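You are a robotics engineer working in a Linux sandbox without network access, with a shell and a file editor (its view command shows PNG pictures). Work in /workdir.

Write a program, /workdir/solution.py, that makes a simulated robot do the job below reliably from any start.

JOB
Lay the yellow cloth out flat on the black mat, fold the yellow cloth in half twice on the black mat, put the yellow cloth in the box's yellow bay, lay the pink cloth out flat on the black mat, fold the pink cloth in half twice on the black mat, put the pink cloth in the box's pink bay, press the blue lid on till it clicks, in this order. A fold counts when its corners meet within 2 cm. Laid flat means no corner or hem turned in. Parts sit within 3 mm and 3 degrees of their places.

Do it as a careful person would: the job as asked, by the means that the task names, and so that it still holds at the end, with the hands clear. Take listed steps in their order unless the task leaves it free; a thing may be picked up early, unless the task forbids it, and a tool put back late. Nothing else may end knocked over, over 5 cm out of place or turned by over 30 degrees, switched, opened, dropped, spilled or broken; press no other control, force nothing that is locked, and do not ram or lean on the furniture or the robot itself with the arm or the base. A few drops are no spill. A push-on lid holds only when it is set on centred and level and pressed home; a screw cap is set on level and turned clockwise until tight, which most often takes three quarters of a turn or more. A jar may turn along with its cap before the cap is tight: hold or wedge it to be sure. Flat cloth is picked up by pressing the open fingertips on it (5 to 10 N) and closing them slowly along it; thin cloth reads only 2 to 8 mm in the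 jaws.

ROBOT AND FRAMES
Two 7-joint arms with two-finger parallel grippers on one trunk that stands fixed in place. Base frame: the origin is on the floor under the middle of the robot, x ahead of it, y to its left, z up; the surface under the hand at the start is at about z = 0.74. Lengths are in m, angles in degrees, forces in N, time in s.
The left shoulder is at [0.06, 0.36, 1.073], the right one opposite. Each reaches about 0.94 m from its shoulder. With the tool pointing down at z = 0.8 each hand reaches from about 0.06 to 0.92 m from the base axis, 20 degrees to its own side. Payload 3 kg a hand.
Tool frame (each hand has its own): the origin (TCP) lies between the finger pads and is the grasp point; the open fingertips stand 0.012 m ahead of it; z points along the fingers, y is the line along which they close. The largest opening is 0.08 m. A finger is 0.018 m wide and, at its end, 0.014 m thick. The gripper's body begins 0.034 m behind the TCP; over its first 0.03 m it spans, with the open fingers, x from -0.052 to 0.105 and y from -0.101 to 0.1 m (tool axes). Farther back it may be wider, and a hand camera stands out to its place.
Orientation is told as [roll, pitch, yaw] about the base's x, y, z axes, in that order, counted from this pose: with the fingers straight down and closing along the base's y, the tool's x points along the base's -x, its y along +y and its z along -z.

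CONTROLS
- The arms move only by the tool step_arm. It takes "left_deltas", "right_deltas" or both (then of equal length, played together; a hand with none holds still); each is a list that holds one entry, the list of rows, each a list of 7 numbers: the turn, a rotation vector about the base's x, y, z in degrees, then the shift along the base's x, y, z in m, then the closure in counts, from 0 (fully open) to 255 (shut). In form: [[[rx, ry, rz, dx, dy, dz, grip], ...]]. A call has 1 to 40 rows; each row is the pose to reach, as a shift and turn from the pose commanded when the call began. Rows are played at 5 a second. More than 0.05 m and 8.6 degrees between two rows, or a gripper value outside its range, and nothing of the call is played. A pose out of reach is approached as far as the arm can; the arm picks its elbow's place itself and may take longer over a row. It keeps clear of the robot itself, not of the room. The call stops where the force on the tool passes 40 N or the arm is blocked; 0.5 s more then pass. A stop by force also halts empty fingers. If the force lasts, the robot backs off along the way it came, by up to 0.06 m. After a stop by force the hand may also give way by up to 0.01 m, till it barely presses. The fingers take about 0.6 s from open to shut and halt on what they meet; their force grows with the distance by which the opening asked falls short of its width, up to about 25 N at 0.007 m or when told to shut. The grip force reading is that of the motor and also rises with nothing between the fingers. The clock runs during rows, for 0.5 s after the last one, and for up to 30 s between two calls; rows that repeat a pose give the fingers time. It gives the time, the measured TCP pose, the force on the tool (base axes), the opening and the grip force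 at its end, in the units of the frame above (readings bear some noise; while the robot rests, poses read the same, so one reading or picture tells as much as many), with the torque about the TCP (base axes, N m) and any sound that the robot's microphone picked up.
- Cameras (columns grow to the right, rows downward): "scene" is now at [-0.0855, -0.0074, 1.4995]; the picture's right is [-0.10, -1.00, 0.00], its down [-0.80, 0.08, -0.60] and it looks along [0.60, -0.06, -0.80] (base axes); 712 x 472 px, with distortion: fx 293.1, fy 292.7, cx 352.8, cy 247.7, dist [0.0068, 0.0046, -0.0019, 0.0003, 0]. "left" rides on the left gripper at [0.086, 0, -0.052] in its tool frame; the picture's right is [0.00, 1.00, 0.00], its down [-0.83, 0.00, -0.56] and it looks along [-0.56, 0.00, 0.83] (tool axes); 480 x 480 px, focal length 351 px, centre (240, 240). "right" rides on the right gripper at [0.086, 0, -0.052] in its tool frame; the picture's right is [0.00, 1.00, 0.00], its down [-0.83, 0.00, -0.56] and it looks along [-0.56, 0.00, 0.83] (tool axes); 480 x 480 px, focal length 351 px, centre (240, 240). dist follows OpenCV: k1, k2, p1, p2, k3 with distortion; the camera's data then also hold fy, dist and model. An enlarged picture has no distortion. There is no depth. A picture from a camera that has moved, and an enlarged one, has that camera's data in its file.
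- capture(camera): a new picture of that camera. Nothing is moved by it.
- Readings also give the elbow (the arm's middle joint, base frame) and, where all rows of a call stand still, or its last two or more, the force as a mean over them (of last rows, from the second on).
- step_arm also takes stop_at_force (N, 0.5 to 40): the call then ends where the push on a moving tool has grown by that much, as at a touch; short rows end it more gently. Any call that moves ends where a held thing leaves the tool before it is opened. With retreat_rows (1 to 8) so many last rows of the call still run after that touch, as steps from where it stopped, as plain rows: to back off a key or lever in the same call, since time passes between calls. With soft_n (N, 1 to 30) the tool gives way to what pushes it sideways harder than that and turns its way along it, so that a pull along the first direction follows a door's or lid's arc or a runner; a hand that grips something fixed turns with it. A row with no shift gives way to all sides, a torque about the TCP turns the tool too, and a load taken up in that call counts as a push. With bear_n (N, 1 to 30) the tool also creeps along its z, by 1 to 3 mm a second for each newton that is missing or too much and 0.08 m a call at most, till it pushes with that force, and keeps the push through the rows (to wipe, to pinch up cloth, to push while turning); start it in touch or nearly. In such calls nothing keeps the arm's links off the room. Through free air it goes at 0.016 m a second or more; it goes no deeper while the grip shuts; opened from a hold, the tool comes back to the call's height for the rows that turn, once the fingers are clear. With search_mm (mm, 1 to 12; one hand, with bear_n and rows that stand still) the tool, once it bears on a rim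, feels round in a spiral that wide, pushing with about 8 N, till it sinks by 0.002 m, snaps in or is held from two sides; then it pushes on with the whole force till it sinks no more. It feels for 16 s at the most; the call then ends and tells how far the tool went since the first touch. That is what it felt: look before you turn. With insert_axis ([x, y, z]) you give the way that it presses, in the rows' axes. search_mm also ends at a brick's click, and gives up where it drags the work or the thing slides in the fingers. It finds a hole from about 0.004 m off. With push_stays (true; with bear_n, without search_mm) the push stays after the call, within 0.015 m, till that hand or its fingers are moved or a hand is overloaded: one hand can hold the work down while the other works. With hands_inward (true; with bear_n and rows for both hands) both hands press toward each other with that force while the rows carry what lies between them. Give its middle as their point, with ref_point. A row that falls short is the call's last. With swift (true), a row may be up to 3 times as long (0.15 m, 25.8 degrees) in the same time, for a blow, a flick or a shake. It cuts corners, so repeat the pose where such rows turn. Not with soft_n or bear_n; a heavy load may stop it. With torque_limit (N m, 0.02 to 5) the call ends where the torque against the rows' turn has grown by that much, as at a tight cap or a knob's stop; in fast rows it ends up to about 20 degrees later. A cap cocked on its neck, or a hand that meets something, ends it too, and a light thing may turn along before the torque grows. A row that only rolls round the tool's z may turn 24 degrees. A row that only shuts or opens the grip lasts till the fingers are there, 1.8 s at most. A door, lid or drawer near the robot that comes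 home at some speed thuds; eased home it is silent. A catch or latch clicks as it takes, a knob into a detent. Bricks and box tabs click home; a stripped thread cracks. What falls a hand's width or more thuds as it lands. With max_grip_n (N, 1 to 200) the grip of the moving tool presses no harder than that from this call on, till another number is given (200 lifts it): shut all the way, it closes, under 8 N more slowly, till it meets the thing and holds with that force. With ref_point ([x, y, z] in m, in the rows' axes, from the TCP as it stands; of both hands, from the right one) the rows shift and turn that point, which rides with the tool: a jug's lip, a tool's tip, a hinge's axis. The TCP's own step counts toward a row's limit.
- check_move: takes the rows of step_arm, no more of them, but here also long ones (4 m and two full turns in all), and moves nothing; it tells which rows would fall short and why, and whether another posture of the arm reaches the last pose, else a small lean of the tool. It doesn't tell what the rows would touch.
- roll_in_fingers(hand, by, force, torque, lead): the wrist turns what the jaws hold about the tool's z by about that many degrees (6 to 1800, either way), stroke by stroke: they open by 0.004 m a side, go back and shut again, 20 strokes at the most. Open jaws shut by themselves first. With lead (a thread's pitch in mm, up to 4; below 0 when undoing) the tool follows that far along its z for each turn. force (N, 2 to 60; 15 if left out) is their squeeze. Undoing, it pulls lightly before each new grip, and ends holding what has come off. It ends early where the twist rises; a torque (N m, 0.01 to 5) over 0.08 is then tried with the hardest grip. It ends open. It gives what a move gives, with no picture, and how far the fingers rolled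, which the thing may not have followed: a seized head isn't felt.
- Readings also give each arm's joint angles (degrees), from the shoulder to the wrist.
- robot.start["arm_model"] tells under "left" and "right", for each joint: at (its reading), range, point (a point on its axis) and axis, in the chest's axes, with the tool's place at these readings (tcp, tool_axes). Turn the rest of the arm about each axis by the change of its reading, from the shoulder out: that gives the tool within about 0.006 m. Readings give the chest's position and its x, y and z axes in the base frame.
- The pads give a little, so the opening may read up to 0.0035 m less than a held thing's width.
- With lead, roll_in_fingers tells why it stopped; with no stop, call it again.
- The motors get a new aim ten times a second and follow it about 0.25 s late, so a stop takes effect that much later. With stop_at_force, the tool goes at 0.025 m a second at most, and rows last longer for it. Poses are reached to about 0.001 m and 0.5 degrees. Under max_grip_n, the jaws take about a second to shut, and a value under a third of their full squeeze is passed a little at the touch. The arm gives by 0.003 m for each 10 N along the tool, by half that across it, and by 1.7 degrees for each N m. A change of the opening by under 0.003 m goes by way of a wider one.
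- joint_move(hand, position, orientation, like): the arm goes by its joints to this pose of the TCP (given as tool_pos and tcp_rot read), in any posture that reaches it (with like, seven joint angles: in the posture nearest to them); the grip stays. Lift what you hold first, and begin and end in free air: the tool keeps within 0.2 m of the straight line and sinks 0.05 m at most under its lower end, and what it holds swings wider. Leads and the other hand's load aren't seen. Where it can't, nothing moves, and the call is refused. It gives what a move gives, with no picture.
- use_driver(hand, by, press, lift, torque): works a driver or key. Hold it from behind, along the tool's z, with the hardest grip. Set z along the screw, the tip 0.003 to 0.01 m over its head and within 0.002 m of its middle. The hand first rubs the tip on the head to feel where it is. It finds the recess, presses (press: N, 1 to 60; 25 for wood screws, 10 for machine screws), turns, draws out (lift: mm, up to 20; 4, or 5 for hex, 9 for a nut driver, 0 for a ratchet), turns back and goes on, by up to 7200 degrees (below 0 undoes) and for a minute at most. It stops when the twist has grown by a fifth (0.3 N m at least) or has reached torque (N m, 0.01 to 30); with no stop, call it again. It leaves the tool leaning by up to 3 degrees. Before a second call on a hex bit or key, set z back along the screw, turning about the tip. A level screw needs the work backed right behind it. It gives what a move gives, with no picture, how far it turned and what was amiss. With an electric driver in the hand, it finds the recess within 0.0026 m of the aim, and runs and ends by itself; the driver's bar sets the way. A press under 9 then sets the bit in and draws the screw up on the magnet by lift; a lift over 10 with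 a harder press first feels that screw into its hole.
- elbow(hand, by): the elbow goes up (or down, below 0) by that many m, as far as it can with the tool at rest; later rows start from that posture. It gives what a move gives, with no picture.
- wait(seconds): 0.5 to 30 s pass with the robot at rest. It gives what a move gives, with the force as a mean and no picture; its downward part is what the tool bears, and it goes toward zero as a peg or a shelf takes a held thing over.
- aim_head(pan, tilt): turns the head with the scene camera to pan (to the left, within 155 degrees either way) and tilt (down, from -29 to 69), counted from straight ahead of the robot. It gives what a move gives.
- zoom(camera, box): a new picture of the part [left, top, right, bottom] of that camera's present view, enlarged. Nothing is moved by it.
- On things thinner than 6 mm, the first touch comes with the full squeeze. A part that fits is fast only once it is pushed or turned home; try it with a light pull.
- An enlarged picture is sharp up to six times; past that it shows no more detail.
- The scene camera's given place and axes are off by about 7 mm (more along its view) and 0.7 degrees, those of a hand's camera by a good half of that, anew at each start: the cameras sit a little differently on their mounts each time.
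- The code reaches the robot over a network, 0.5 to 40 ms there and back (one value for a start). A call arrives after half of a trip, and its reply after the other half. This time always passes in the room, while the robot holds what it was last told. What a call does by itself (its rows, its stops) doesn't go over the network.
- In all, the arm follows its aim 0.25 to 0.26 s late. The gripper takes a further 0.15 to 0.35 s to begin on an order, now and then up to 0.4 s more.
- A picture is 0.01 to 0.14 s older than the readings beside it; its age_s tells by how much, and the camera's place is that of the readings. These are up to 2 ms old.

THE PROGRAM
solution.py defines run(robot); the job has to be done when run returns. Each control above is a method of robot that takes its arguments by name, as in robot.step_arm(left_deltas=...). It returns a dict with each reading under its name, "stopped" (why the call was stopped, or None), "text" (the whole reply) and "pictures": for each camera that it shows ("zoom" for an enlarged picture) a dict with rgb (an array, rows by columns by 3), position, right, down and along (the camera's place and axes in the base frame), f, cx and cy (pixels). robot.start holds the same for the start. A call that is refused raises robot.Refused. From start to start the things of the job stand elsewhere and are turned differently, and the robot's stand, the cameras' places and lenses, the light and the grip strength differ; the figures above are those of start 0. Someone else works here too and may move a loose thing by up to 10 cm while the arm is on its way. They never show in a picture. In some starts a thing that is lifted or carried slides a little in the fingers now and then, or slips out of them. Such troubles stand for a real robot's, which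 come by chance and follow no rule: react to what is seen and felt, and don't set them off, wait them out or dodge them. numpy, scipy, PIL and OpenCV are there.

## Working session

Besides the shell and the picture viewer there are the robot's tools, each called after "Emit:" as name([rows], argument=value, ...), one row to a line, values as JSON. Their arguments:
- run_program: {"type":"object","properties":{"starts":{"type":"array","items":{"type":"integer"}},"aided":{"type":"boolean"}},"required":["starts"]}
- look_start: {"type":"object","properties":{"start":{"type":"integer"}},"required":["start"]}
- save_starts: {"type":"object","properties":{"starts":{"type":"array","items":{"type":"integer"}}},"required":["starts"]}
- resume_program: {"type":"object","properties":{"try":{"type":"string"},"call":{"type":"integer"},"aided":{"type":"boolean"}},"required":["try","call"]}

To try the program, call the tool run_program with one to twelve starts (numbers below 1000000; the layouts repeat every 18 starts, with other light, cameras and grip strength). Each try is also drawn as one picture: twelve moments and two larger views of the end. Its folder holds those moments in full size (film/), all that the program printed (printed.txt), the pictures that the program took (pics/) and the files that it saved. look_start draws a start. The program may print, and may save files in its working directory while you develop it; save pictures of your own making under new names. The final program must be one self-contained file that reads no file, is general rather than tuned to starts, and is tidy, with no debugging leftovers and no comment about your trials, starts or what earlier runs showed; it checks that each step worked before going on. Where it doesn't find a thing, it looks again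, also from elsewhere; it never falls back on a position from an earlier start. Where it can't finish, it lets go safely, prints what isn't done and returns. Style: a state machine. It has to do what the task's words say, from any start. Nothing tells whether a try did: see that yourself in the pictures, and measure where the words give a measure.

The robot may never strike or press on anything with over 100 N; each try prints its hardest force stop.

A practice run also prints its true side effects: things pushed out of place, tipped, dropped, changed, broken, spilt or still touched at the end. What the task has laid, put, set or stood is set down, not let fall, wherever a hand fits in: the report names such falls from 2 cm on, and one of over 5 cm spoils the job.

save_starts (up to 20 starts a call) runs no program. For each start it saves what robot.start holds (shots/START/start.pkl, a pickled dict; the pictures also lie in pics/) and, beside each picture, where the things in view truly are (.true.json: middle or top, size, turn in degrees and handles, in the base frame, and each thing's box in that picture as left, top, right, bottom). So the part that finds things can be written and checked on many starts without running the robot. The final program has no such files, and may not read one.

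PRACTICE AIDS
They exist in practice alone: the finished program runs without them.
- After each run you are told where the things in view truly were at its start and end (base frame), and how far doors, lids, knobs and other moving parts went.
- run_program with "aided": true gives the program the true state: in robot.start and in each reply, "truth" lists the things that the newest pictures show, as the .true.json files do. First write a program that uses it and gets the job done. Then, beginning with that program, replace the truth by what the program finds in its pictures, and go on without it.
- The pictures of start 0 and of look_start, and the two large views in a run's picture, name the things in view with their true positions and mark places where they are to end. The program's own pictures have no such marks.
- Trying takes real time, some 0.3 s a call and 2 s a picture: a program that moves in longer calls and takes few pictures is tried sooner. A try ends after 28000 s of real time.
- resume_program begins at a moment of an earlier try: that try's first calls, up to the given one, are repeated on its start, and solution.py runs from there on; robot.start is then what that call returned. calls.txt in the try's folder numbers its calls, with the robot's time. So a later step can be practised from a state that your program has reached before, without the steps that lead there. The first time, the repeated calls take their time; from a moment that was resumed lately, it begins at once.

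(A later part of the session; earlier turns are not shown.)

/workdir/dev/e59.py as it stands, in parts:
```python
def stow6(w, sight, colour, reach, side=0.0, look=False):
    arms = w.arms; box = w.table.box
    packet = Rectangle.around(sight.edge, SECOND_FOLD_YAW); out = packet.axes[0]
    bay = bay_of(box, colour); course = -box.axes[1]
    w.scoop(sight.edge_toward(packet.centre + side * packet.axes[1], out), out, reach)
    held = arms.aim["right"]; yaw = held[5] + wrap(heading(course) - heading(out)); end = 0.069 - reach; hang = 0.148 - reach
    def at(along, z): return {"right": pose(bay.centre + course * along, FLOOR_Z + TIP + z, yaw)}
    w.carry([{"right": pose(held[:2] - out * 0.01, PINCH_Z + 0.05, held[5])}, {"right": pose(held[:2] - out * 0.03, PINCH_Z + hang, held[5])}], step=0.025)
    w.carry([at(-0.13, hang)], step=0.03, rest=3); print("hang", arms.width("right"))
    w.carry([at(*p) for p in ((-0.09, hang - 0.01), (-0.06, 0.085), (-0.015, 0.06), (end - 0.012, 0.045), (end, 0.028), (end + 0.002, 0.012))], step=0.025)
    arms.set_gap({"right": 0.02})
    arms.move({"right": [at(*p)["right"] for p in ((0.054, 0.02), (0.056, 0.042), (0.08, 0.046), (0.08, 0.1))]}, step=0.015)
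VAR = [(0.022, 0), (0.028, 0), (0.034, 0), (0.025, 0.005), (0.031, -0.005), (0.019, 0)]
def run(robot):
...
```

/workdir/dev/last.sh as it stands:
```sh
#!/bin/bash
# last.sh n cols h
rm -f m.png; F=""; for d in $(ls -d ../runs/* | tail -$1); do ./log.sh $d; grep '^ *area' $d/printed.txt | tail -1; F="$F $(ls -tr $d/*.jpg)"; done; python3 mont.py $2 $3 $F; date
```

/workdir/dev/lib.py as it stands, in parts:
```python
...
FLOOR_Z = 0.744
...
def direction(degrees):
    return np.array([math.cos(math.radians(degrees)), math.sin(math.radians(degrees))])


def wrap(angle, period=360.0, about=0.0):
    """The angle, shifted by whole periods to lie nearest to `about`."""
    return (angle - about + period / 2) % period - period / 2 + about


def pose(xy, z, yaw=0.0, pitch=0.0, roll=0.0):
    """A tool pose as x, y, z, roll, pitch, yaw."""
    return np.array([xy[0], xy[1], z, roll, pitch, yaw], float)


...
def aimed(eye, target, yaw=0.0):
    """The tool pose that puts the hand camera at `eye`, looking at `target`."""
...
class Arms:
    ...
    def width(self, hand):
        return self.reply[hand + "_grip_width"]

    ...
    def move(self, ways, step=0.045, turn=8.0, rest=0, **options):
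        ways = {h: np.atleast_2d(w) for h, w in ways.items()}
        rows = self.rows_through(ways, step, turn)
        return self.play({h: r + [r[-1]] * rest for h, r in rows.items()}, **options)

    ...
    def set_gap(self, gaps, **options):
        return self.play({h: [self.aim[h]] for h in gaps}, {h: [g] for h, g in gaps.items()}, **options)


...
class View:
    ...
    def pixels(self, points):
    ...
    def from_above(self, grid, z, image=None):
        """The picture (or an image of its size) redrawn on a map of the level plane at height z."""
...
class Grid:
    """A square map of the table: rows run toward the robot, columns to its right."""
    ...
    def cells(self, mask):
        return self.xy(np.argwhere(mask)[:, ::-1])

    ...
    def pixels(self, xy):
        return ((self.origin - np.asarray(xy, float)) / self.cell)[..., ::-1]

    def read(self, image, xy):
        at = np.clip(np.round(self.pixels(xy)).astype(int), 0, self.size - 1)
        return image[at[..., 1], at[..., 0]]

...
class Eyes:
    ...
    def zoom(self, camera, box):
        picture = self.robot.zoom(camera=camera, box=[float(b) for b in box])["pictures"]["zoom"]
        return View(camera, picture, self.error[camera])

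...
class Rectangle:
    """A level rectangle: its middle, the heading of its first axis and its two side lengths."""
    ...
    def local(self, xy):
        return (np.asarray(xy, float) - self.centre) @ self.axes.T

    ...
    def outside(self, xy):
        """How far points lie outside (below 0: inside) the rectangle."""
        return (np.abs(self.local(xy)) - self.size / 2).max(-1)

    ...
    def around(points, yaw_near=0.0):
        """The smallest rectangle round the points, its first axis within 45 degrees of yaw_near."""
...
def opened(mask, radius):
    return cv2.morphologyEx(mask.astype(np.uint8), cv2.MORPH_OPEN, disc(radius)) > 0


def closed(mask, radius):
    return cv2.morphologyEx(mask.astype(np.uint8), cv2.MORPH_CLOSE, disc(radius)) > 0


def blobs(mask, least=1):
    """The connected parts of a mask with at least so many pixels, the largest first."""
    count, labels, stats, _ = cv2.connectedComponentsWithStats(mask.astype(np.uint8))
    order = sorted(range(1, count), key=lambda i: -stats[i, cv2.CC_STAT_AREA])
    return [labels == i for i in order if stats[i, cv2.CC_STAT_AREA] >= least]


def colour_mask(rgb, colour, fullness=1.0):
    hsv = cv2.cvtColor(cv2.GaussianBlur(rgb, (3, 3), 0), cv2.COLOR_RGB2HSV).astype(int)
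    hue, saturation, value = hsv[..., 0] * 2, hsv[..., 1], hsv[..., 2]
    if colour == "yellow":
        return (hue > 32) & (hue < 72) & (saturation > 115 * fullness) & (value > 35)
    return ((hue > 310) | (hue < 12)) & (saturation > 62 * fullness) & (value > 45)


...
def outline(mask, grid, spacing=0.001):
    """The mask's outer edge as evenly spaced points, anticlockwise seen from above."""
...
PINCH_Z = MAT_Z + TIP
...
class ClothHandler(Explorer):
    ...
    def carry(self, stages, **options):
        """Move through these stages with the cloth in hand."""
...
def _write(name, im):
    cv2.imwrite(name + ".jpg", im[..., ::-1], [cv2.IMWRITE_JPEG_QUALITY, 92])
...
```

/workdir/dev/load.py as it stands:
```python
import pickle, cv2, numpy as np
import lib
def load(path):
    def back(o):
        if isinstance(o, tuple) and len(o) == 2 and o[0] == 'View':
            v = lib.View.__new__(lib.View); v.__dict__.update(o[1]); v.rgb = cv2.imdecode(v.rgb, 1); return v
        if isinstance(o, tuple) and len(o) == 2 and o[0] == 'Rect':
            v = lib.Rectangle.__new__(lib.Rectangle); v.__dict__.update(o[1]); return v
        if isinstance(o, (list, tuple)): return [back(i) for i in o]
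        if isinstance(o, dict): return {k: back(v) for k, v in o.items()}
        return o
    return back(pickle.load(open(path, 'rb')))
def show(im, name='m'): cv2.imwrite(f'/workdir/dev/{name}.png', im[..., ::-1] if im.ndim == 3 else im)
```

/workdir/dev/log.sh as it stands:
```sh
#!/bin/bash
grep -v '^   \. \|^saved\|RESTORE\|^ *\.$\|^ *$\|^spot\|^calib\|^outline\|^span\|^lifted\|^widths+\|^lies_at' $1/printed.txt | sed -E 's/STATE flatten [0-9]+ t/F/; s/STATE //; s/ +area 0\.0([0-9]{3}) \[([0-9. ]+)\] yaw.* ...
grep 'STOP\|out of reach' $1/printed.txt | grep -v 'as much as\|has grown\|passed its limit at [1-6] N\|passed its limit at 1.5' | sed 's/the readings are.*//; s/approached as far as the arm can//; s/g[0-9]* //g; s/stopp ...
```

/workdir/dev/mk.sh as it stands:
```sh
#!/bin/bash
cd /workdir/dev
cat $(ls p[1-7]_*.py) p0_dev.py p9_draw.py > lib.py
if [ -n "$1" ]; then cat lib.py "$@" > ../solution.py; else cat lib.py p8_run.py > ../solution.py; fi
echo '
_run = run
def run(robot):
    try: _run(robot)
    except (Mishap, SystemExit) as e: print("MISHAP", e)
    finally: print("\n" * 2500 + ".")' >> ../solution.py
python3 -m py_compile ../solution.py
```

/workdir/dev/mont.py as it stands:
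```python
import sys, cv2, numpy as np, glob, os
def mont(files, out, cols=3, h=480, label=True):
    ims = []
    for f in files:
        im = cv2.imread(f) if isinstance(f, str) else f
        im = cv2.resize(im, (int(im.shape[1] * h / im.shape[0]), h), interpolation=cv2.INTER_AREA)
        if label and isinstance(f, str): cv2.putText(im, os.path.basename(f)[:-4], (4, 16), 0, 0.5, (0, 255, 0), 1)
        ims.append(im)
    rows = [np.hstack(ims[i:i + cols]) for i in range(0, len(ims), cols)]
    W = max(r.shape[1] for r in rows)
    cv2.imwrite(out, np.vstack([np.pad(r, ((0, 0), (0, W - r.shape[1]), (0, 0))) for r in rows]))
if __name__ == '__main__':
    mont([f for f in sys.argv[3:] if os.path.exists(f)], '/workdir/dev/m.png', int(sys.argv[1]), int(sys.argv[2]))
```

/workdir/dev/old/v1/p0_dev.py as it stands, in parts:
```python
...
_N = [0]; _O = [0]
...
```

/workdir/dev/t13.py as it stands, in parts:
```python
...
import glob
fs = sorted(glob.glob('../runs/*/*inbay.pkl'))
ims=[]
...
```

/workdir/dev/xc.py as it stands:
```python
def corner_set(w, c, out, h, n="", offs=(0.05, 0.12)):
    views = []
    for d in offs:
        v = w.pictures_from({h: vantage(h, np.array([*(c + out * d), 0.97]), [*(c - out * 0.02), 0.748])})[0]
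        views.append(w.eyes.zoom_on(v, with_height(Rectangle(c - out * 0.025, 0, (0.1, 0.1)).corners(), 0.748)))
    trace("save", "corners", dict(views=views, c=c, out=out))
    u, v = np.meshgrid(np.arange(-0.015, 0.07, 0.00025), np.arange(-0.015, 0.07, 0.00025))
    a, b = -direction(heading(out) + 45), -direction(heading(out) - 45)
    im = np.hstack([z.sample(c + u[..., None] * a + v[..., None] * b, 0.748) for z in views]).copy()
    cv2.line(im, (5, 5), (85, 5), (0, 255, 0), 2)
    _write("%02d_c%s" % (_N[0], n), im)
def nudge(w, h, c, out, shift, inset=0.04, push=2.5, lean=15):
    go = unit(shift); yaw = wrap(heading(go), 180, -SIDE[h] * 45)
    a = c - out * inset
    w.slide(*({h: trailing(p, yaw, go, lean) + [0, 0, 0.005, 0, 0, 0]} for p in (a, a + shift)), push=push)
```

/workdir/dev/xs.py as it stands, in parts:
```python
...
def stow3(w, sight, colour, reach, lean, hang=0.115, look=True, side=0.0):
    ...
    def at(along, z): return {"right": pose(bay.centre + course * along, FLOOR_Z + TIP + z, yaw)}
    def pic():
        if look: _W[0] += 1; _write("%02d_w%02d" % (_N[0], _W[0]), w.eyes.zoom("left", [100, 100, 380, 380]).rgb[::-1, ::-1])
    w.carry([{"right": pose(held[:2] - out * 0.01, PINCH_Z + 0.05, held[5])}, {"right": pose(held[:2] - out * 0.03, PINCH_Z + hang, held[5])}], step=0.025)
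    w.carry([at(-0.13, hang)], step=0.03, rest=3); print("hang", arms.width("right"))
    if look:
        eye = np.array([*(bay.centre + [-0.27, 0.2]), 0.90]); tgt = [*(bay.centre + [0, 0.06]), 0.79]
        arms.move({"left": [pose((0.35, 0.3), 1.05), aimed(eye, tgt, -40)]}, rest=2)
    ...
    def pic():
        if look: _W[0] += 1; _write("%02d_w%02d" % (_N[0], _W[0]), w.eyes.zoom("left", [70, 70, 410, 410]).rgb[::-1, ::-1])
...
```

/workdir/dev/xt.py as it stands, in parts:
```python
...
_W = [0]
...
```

View /workdir/dev/m.png

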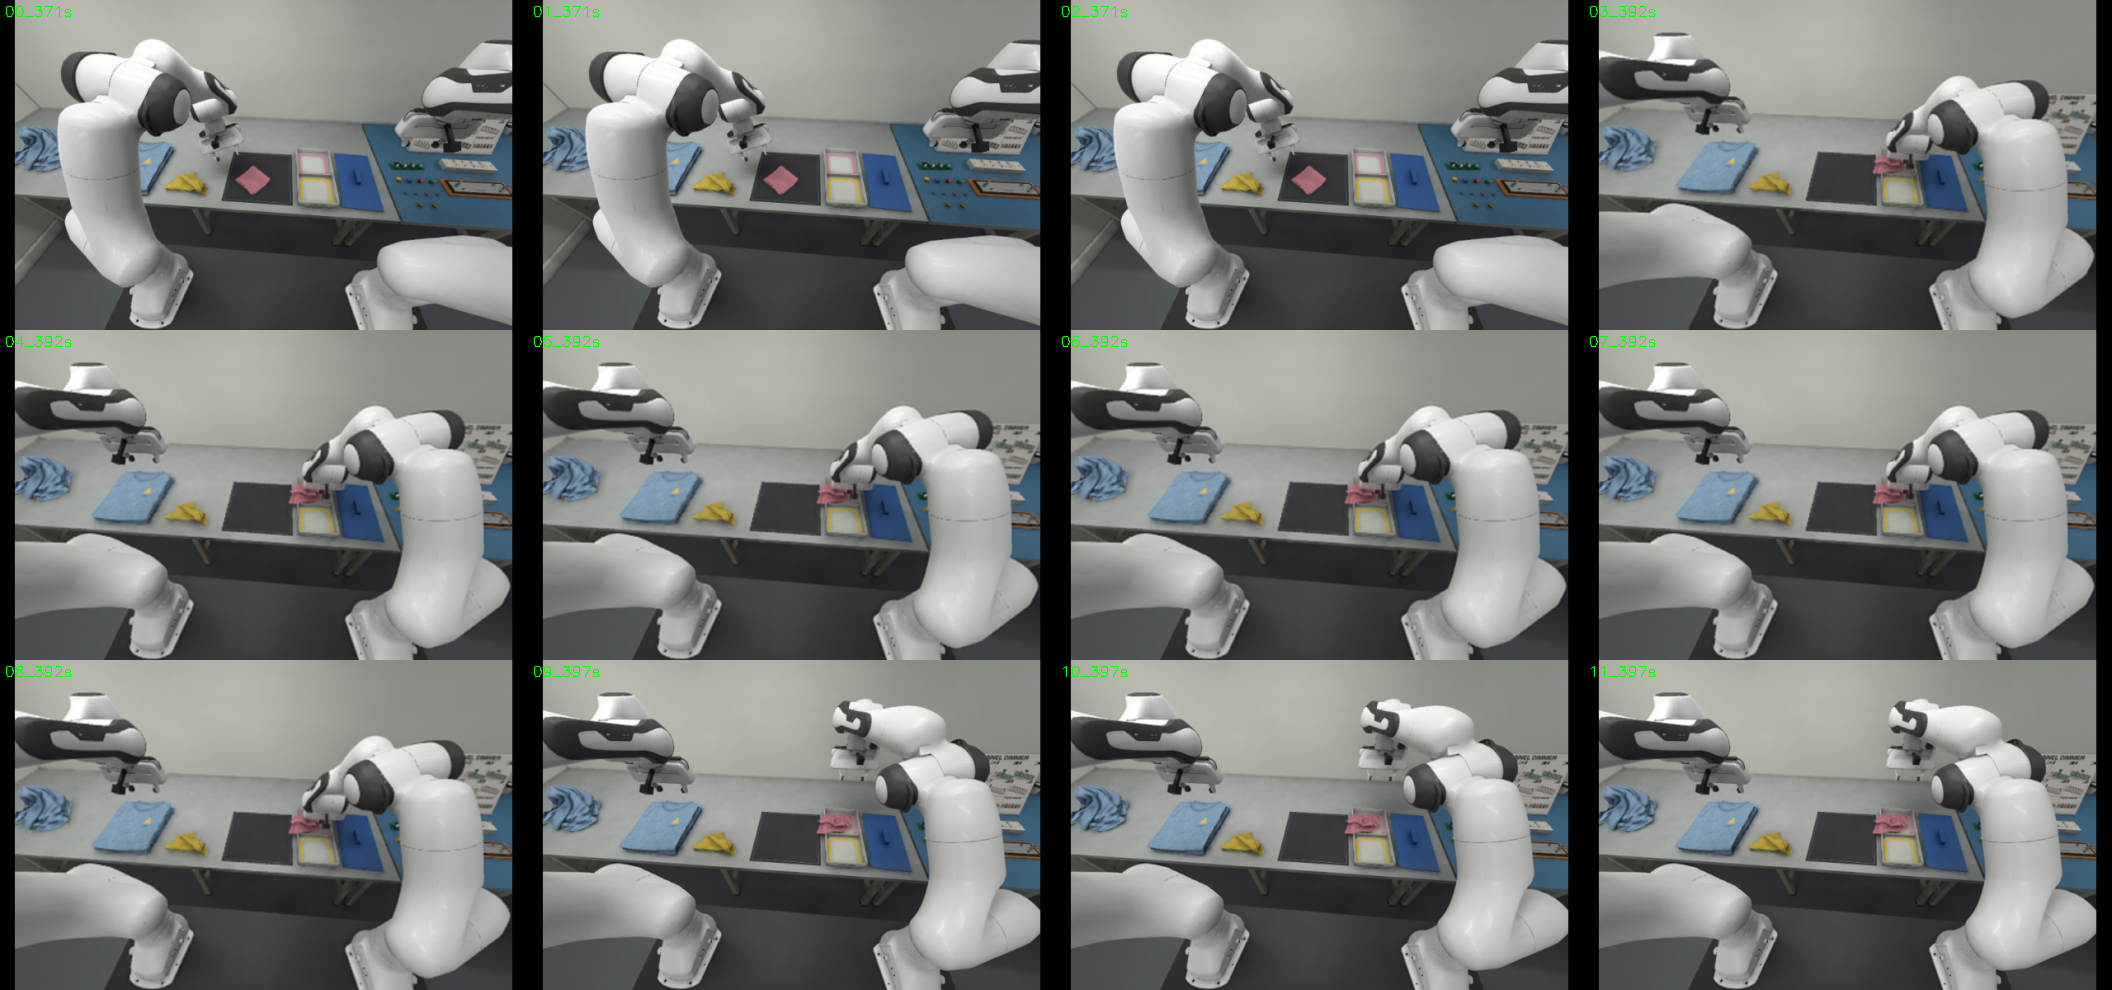

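```bash
cd /workdir/dev; python3 - <<'E'
s=open('e59.py').read()
s=s.replace('''    w.carry([{"right": pose(held[:2] - out * 0.01''','''    def pic():
        _W[0] += 1; _write("%02d_w%02d" % (_N[0], _W[0]), w.eyes.zoom("left", [100, 100, 380, 380]).rgb[::-1, ::-1])
    eye = np.array([*(held[:2] + direction(135) * 0.1 + direction(45) * 0.28), 0.88]); tgt = [*(held[:2] - out * 0.03), 0.80]
    arms.move({"left": [pose((0.6, 0.45), 1.05, -60), aimed(eye, tgt, -110)]}, rest=2); pic()
    w.carry([{"right": pose(held[:2] - out * 0.01, PINCH_Z + 0.05, held[5])}], step=0.025); pic()
    w.carry([{"right": pose(held[:2] - out * 0.01''')
s=s.replace('''    w.carry([at(-0.13, hang)], step=0.03, rest=3); print("hang", arms.width("right"))''','''    pic(); w.carry([at(-0.13, hang)], step=0.03, rest=3); print("hang", arms.width("right"))
    eye = np.array([*(bay.centre + [-0.27, 0.2]), 0.90]); tgt = [*(bay.centre + [0, 0.06]), 0.79]
    arms.move({"left": [pose((0.5, 0.35), 1.05, -60), pose((0.35, 0.3), 1.05), aimed(eye, tgt, -40)]}, rest=2); pic()''')
s=s.replace('''    arms.set_gap({"right": 0.02})''','''    pic(); arms.set_gap({"right": 0.02})''')
s=s.replace("VAR = [(0.022, 0), (0.028, 0)","VAR = [(0.028, 0), (0.042, 0)")
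open('e59.py','w').write(s)
E
echo 0 > variant.txt; ./mk.sh p8_run.py xt.py xh.py xc.py xs.py e59.py; sed -i 's/"\\n" \* 2500/"\\n" * 2500/' mk.sh
```

```text
(no output)
```

Emit:
resume_program(try="122_start1", call=336)

```text
start 1: the program ran to its end; ended at 411 s after 31 calls; force stops 0; side effects: none; picture: runs/132_start1/film.png
truly, at the start (base frame, m): yellow cloth middle [0.449, 0.402, 0.761]; black mat top [0.545, 0.07, 0.742], turned -90.0 degrees; box's yellow bay top [0.467, -0.205, 0.744], turned -90.0 degrees; pink cloth middle [0.72, 0.404, 0.755]; box's pink bay top [0.642, -0.205, 0.744], turned -90.0 degrees; blue lid middle [0.555, -0.412, 0.757], turned -93.0 degrees; grey wipe box middle [0.555, -0.205, 0.76], turned -90.0 degrees; folded work t-shirt middle [0.575, 0.728, 0.769], turned -89.0 degrees; folded work t-shirt middle [0.571, 0.718, 0.749], turned -91.0 degrees
truly, at the end (base frame, m): yellow cloth middle [0.449, 0.402, 0.761]; black mat top [0.545, 0.07, 0.742], turned -90.0 degrees; box's yellow bay top [0.467, -0.205, 0.744], turned -90.0 degrees; pink cloth middle [0.626, -0.173, 0.759]; box's pink bay top [0.642, -0.205, 0.744], turned -90.0 degrees; blue lid middle [0.555, -0.412, 0.757], turned -93.0 degrees; grey wipe box middle [0.555, -0.205, 0.76], turned -90.0 degrees; folded work t-shirt middle [0.575, 0.728, 0.769], turned -89.0 degrees; folded work t-shirt middle [0.571, 0.718, 0.749], turned -91.0 degrees


































































































































































































































































































































































































































































































































































































































































































































































































































































































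































































































































































































































































































































































































































































































































































































































































































































































































































































































































































































































































































































































































































































































































































































































































































































































































































































































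.
```

Emit:
resume_program(try="122_start1", call=336)

```text
start 1: the program ran to its end; ended at 410 s after 31 calls; force stops 0; side effects: none; picture: runs/133_start1/film.png
truly, at the start (base frame, m): yellow cloth middle [0.449, 0.402, 0.761]; black mat top [0.545, 0.07, 0.742], turned -90.0 degrees; box's yellow bay top [0.467, -0.205, 0.744], turned -90.0 degrees; pink cloth middle [0.72, 0.404, 0.755]; box's pink bay top [0.642, -0.205, 0.744], turned -90.0 degrees; blue lid middle [0.555, -0.412, 0.757], turned -93.0 degrees; grey wipe box middle [0.555, -0.205, 0.76], turned -90.0 degrees; folded work t-shirt middle [0.575, 0.728, 0.769], turned -89.0 degrees; folded work t-shirt middle [0.571, 0.718, 0.749], turned -91.0 degrees
truly, at the end (base frame, m): yellow cloth middle [0.449, 0.402, 0.761]; black mat top [0.545, 0.07, 0.742], turned -90.0 degrees; box's yellow bay top [0.467, -0.205, 0.744], turned -90.0 degrees; pink cloth middle [0.64, -0.196, 0.749]; box's pink bay top [0.642, -0.205, 0.744], turned -90.0 degrees; blue lid middle [0.555, -0.412, 0.757], turned -93.0 degrees; grey wipe box middle [0.555, -0.205, 0.76], turned -90.0 degrees; folded work t-shirt middle [0.575, 0.728, 0.769], turned -89.0 degrees; folded work t-shirt middle [0.571, 0.718, 0.749], turned -91.0 degrees













































































































































































































































































































































































































































































































































































































































































































































































































































































































































































































































































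




















































































































































































































































































































































































































































































































































































































































































































































































































































































































































































































































































































































































































































































































































































































































































































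.
```

```bash
cd /workdir/dev; ./last.sh 2 4 330
```

```text
VARIANT 0;(28, 0);a163;scooped 107;hang 102;

   area 0.0163 [0.1304 0.1289] yaw -40 fill 0.968 at [0.507 0.102]
VARIANT 1;(42, 0);a163;scooped 35;hang 35;

   area 0.0163 [0.1304 0.129 ] yaw -40 fill 0.967 at [0.507 0.102]
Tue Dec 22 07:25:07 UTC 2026
```

View /workdir/dev/m.png

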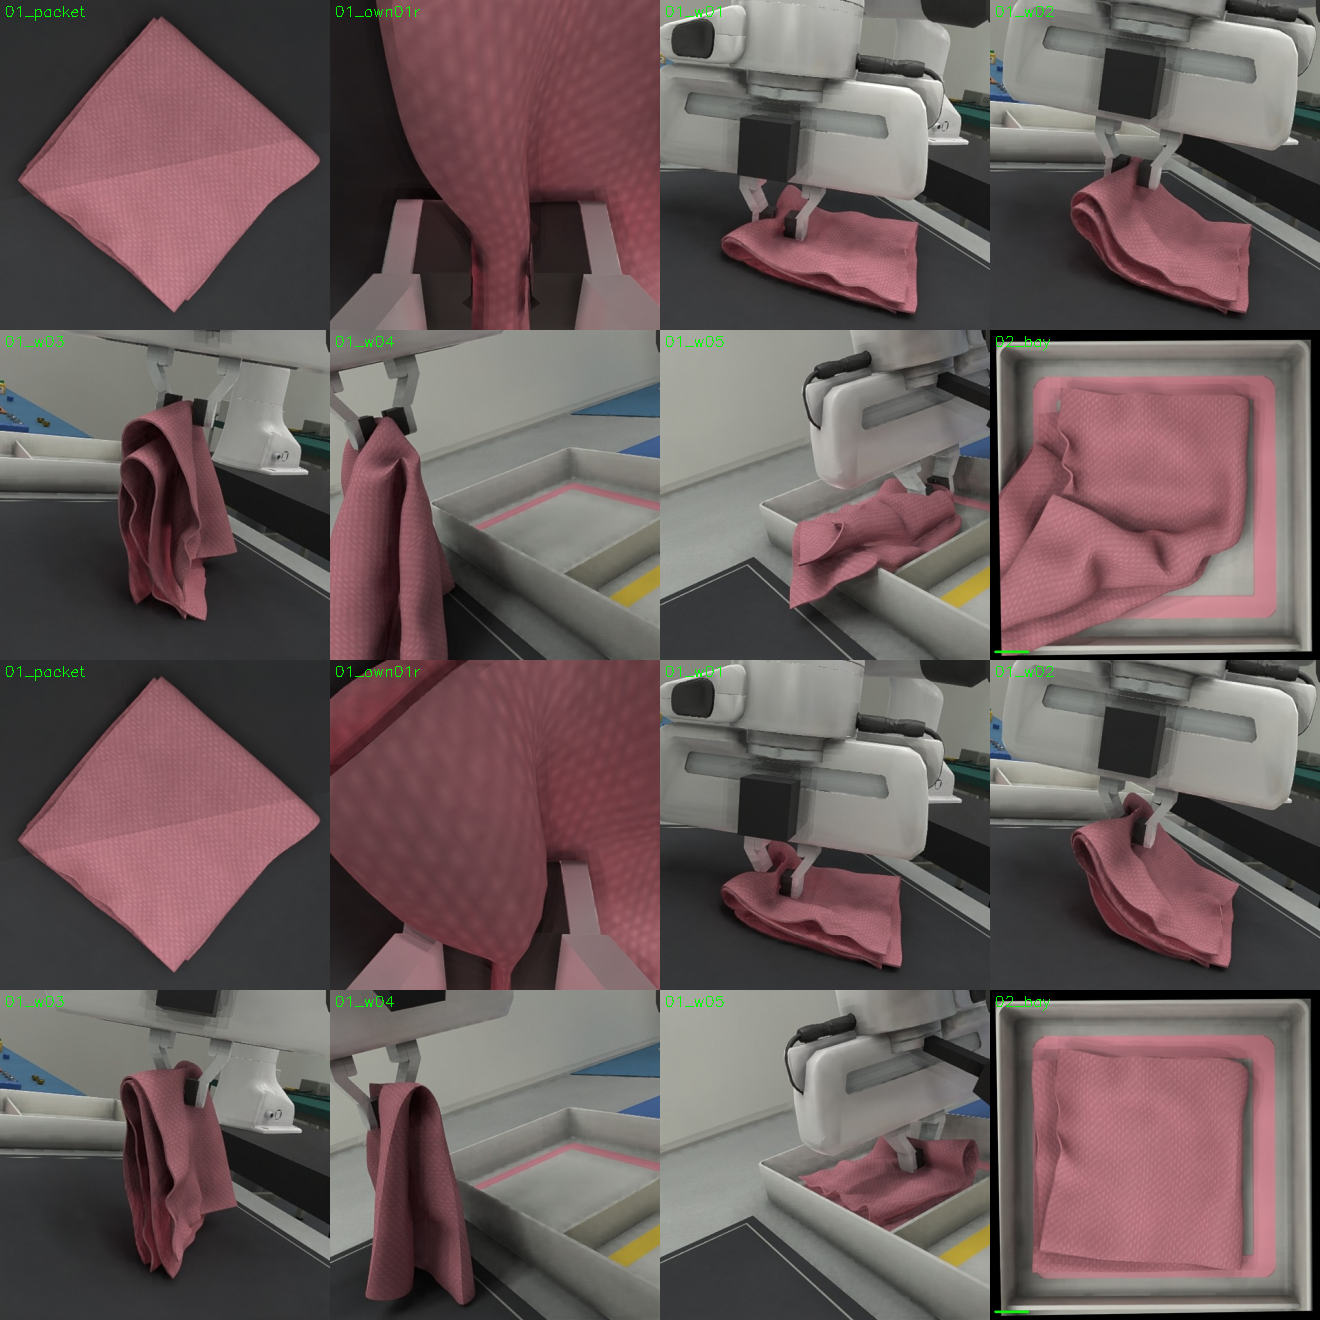

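```bash
cd /workdir/dev; cat > t14.py <<'E'
from load import *
from lib import *
import glob
def woven(view, grid, z):
    grey = np.log(view.from_above(grid, z).astype(np.float32).sum(2) + 10)
    band = np.clip(cv2.GaussianBlur(grey, (0, 0), 1.0) - cv2.GaussianBlur(grey, (0, 0), 2.5), -0.03, 0.03)
    gx, gy = np.gradient(band)
    xx, yy, xy = (cv2.GaussianBlur(a, (0, 0), 4) for a in (gx * gx, gy * gy, gx * gy))
    return np.sqrt(np.maximum((xx + yy) / 2 - np.hypot((xx - yy) / 2, xy), 0))
fs = sorted(glob.glob('../runs/*/*inbay.pkl'))
ims=[]
for f in fs:
    d = load(f)
    if "bay" not in d: continue
    v, bay = d["fine"], d["bay"]
    g = Grid(bay.centre, 0.09, 0.0004); z = FLOOR_Z + 0.005
    rgb = v.from_above(g, z).copy()
    colour = "pink" if colour_mask(rgb, "pink").mean() > colour_mask(rgb, "yellow").mean() else "yellow"
    t = woven(v, g, z); beyond = bay.outside(g.points)
    level = np.median(t[beyond < -0.04]); col = colour_mask(rgb, colour)
    m = opened(closed((t > 0.55 * level) & col, 4), 6)
    m = ndimage.binary_fill_holes(blobs(m)[0])
    e = outline(m, g); r = Rectangle.around(e, bay.yaw)
    cv2.polylines(rgb, [g.pixels(e).astype(np.int32)], True, (0, 0, 255), 1)
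    cv2.putText(rgb, "%s %.0f %.0f" % (f[8:11], *(r.size * 1000)), (5, 20), 0, 0.7, (255, 255, 255), 2)
    print(f, "%.4f %.4f" % (level, np.percentile(t[(beyond > -0.022) & (beyond < -0.012)], 10)), (r.size * 1000).round(), round(m.sum() * g.cell ** 2 / r.size.prod(), 3), round(wrap(r.yaw - bay.yaw)))
    ims.append(cv2.resize(rgb, (330, 330), interpolation=cv2.INTER_AREA))
while len(ims) % 6: ims.append(ims[0] * 0)
show(np.vstack([np.hstack(ims[k:k + 6]) for k in range(0, len(ims), 6)]))
E
rm -f m.png; python3 t14.py
```

```text
../runs/075_start22/34_inbay.pkl 0.0063 0.0008 [141. 147.] 0.841 13
../runs/078_start1/02_inbay.pkl 0.0063 0.0008 [128. 139.] 0.944 -2
../runs/079_start1/02_inbay.pkl 0.0062 0.0006 [129. 128.] 0.947 0
../runs/081_start19/15_inbay.pkl 0.0062 0.0012 [137. 148.] 0.88 0
../runs/093_start1/05_inbay.pkl 0.0063 0.0009 [145. 143.] 0.877 3
../runs/094_start1/03_inbay.pkl 0.0062 0.0007 [137. 139.] 0.849 2
../runs/095_start1/03_inbay.pkl 0.0062 0.0006 [138. 128.] 0.907 1
../runs/096_start1/03_inbay.pkl 0.0063 0.0007 [143. 147.] 0.82 3
../runs/097_start1/03_inbay.pkl 0.0063 0.0007 [138. 136.] 0.86 0
../runs/098_start1/03_inbay.pkl 0.0061 0.0006 [135. 135.] 0.824 0
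../runs/099_start1/03_inbay.pkl 0.0063 0.0008 [145. 137.] 0.848 -1
../runs/100_start1/03_inbay.pkl 0.0064 0.0007 [137. 143.] 0.862 10
../runs/101_start1/03_inbay.pkl 0.0064 0.0009 [146. 139.] 0.86 0
../runs/102_start1/03_inbay.pkl 0.0063 0.0006 [170. 142.] 0.684 0
../runs/103_start1/03_inbay.pkl 0.0065 0.0007 [142. 141.] 0.795 -7
../runs/107_start1/03_inbay.pkl 0.0064 0.0008 [135. 137.] 0.877 2
../runs/108_start1/03_inbay.pkl 0.0062 0.0011 [138. 142.] 0.883 -2
../runs/119_start100/31_inbay.pkl 0.0054 0.0008 [135. 143.] 0.855 5
../runs/119_start100/47_inbay.pkl 0.0055 0.0006 [135. 148.] 0.844 1
../runs/121_start1/06_inbay.pkl 0.0063 0.0008 [146. 142.] 0.836 2
../runs/122_start1/07_inbay.pkl 0.0062 0.0007 [142. 145.] 0.847 -2
../runs/123_start1/07_inbay.pkl 0.0064 0.0009 [141. 146.] 0.818 1
../runs/128_start1/02_inbay.pkl 0.0061 0.0006 [133. 139.] 0.771 -17
../runs/129_start1/02_inbay.pkl 0.0064 0.0013 [146. 145.] 0.836 0
../runs/130_start1/02_inbay.pkl 0.0067 0.0006 [163. 149.] 0.766 -5
../runs/131_start1/02_inbay.pkl 0.0062 0.0007 [185. 150.] 0.691 -15
../runs/132_start1/02_inbay.pkl 0.0065 0.0006 [162. 149.] 0.758 -3
../runs/133_start1/02_inbay.pkl 0.0063 0.0007 [146. 138.] 0.859 0
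```

View /workdir/dev/m.png

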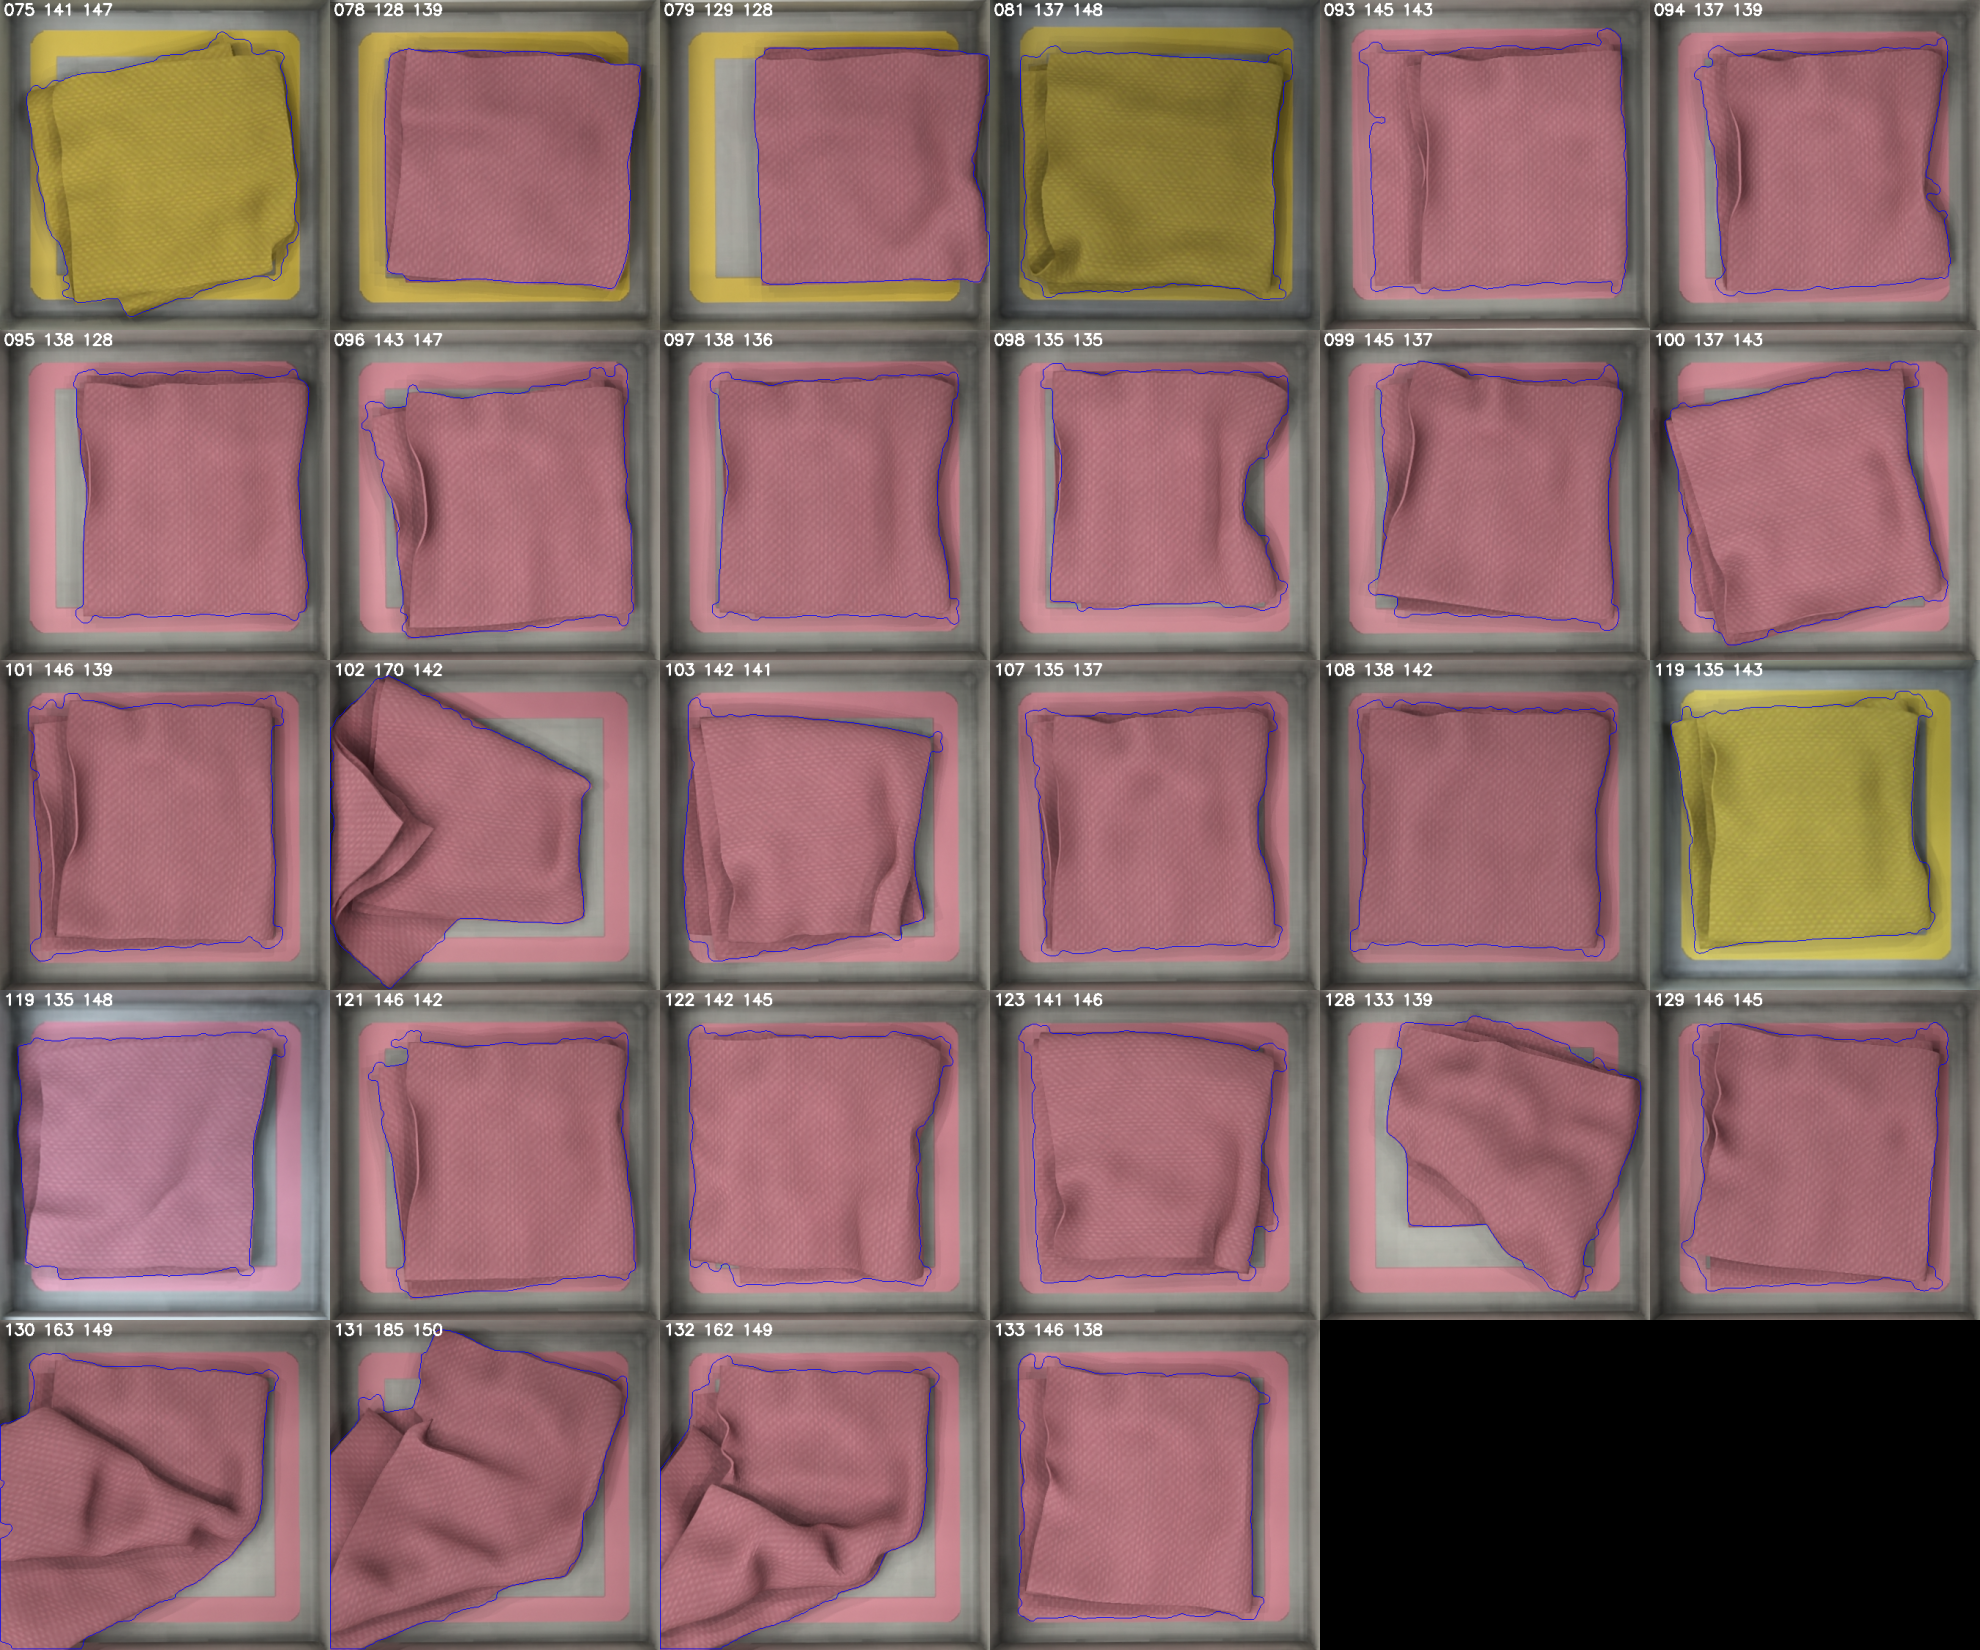

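```bash
cd /workdir/dev; python3 - <<'E'
s=open('t14.py').read()
s=s.replace("m = ndimage.binary_fill_holes(blobs(m)[0])","m = ndimage.binary_fill_holes(blobs(m)[0]); m = opened(m, 25)")
s=s.replace("0.55 * level","0.6 * level")
s=s.replace('''    cv2.putText(rgb, "%s %.0f %.0f" % (f[8:11], *(r.size * 1000))''','''    loc = r.local(g.cells(m))
    ch = [np.ptp(loc[np.abs(loc[:, k] - at) < 0.002, 1 - k]) for k, at in ((0, 0.045), (0, -0.045), (1, 0.04), (1, -0.04))]
    cv2.putText(rgb, "%s Lo%.0f Ls%.0f Wt%.0f Wf%.0f" % (f[8:11], *(np.array(ch) * 1000))''')
s=s.replace("    print(f,","    0 and print(f,").replace("    if \"bay\" not in d: continue","    if \"bay\" not in d or f[8:11] in ('102','130','131','132'): continue")
open('t14.py','w').write(s)
E
rm -f m.png; python3 t14.py
```

```text
(no output)
```

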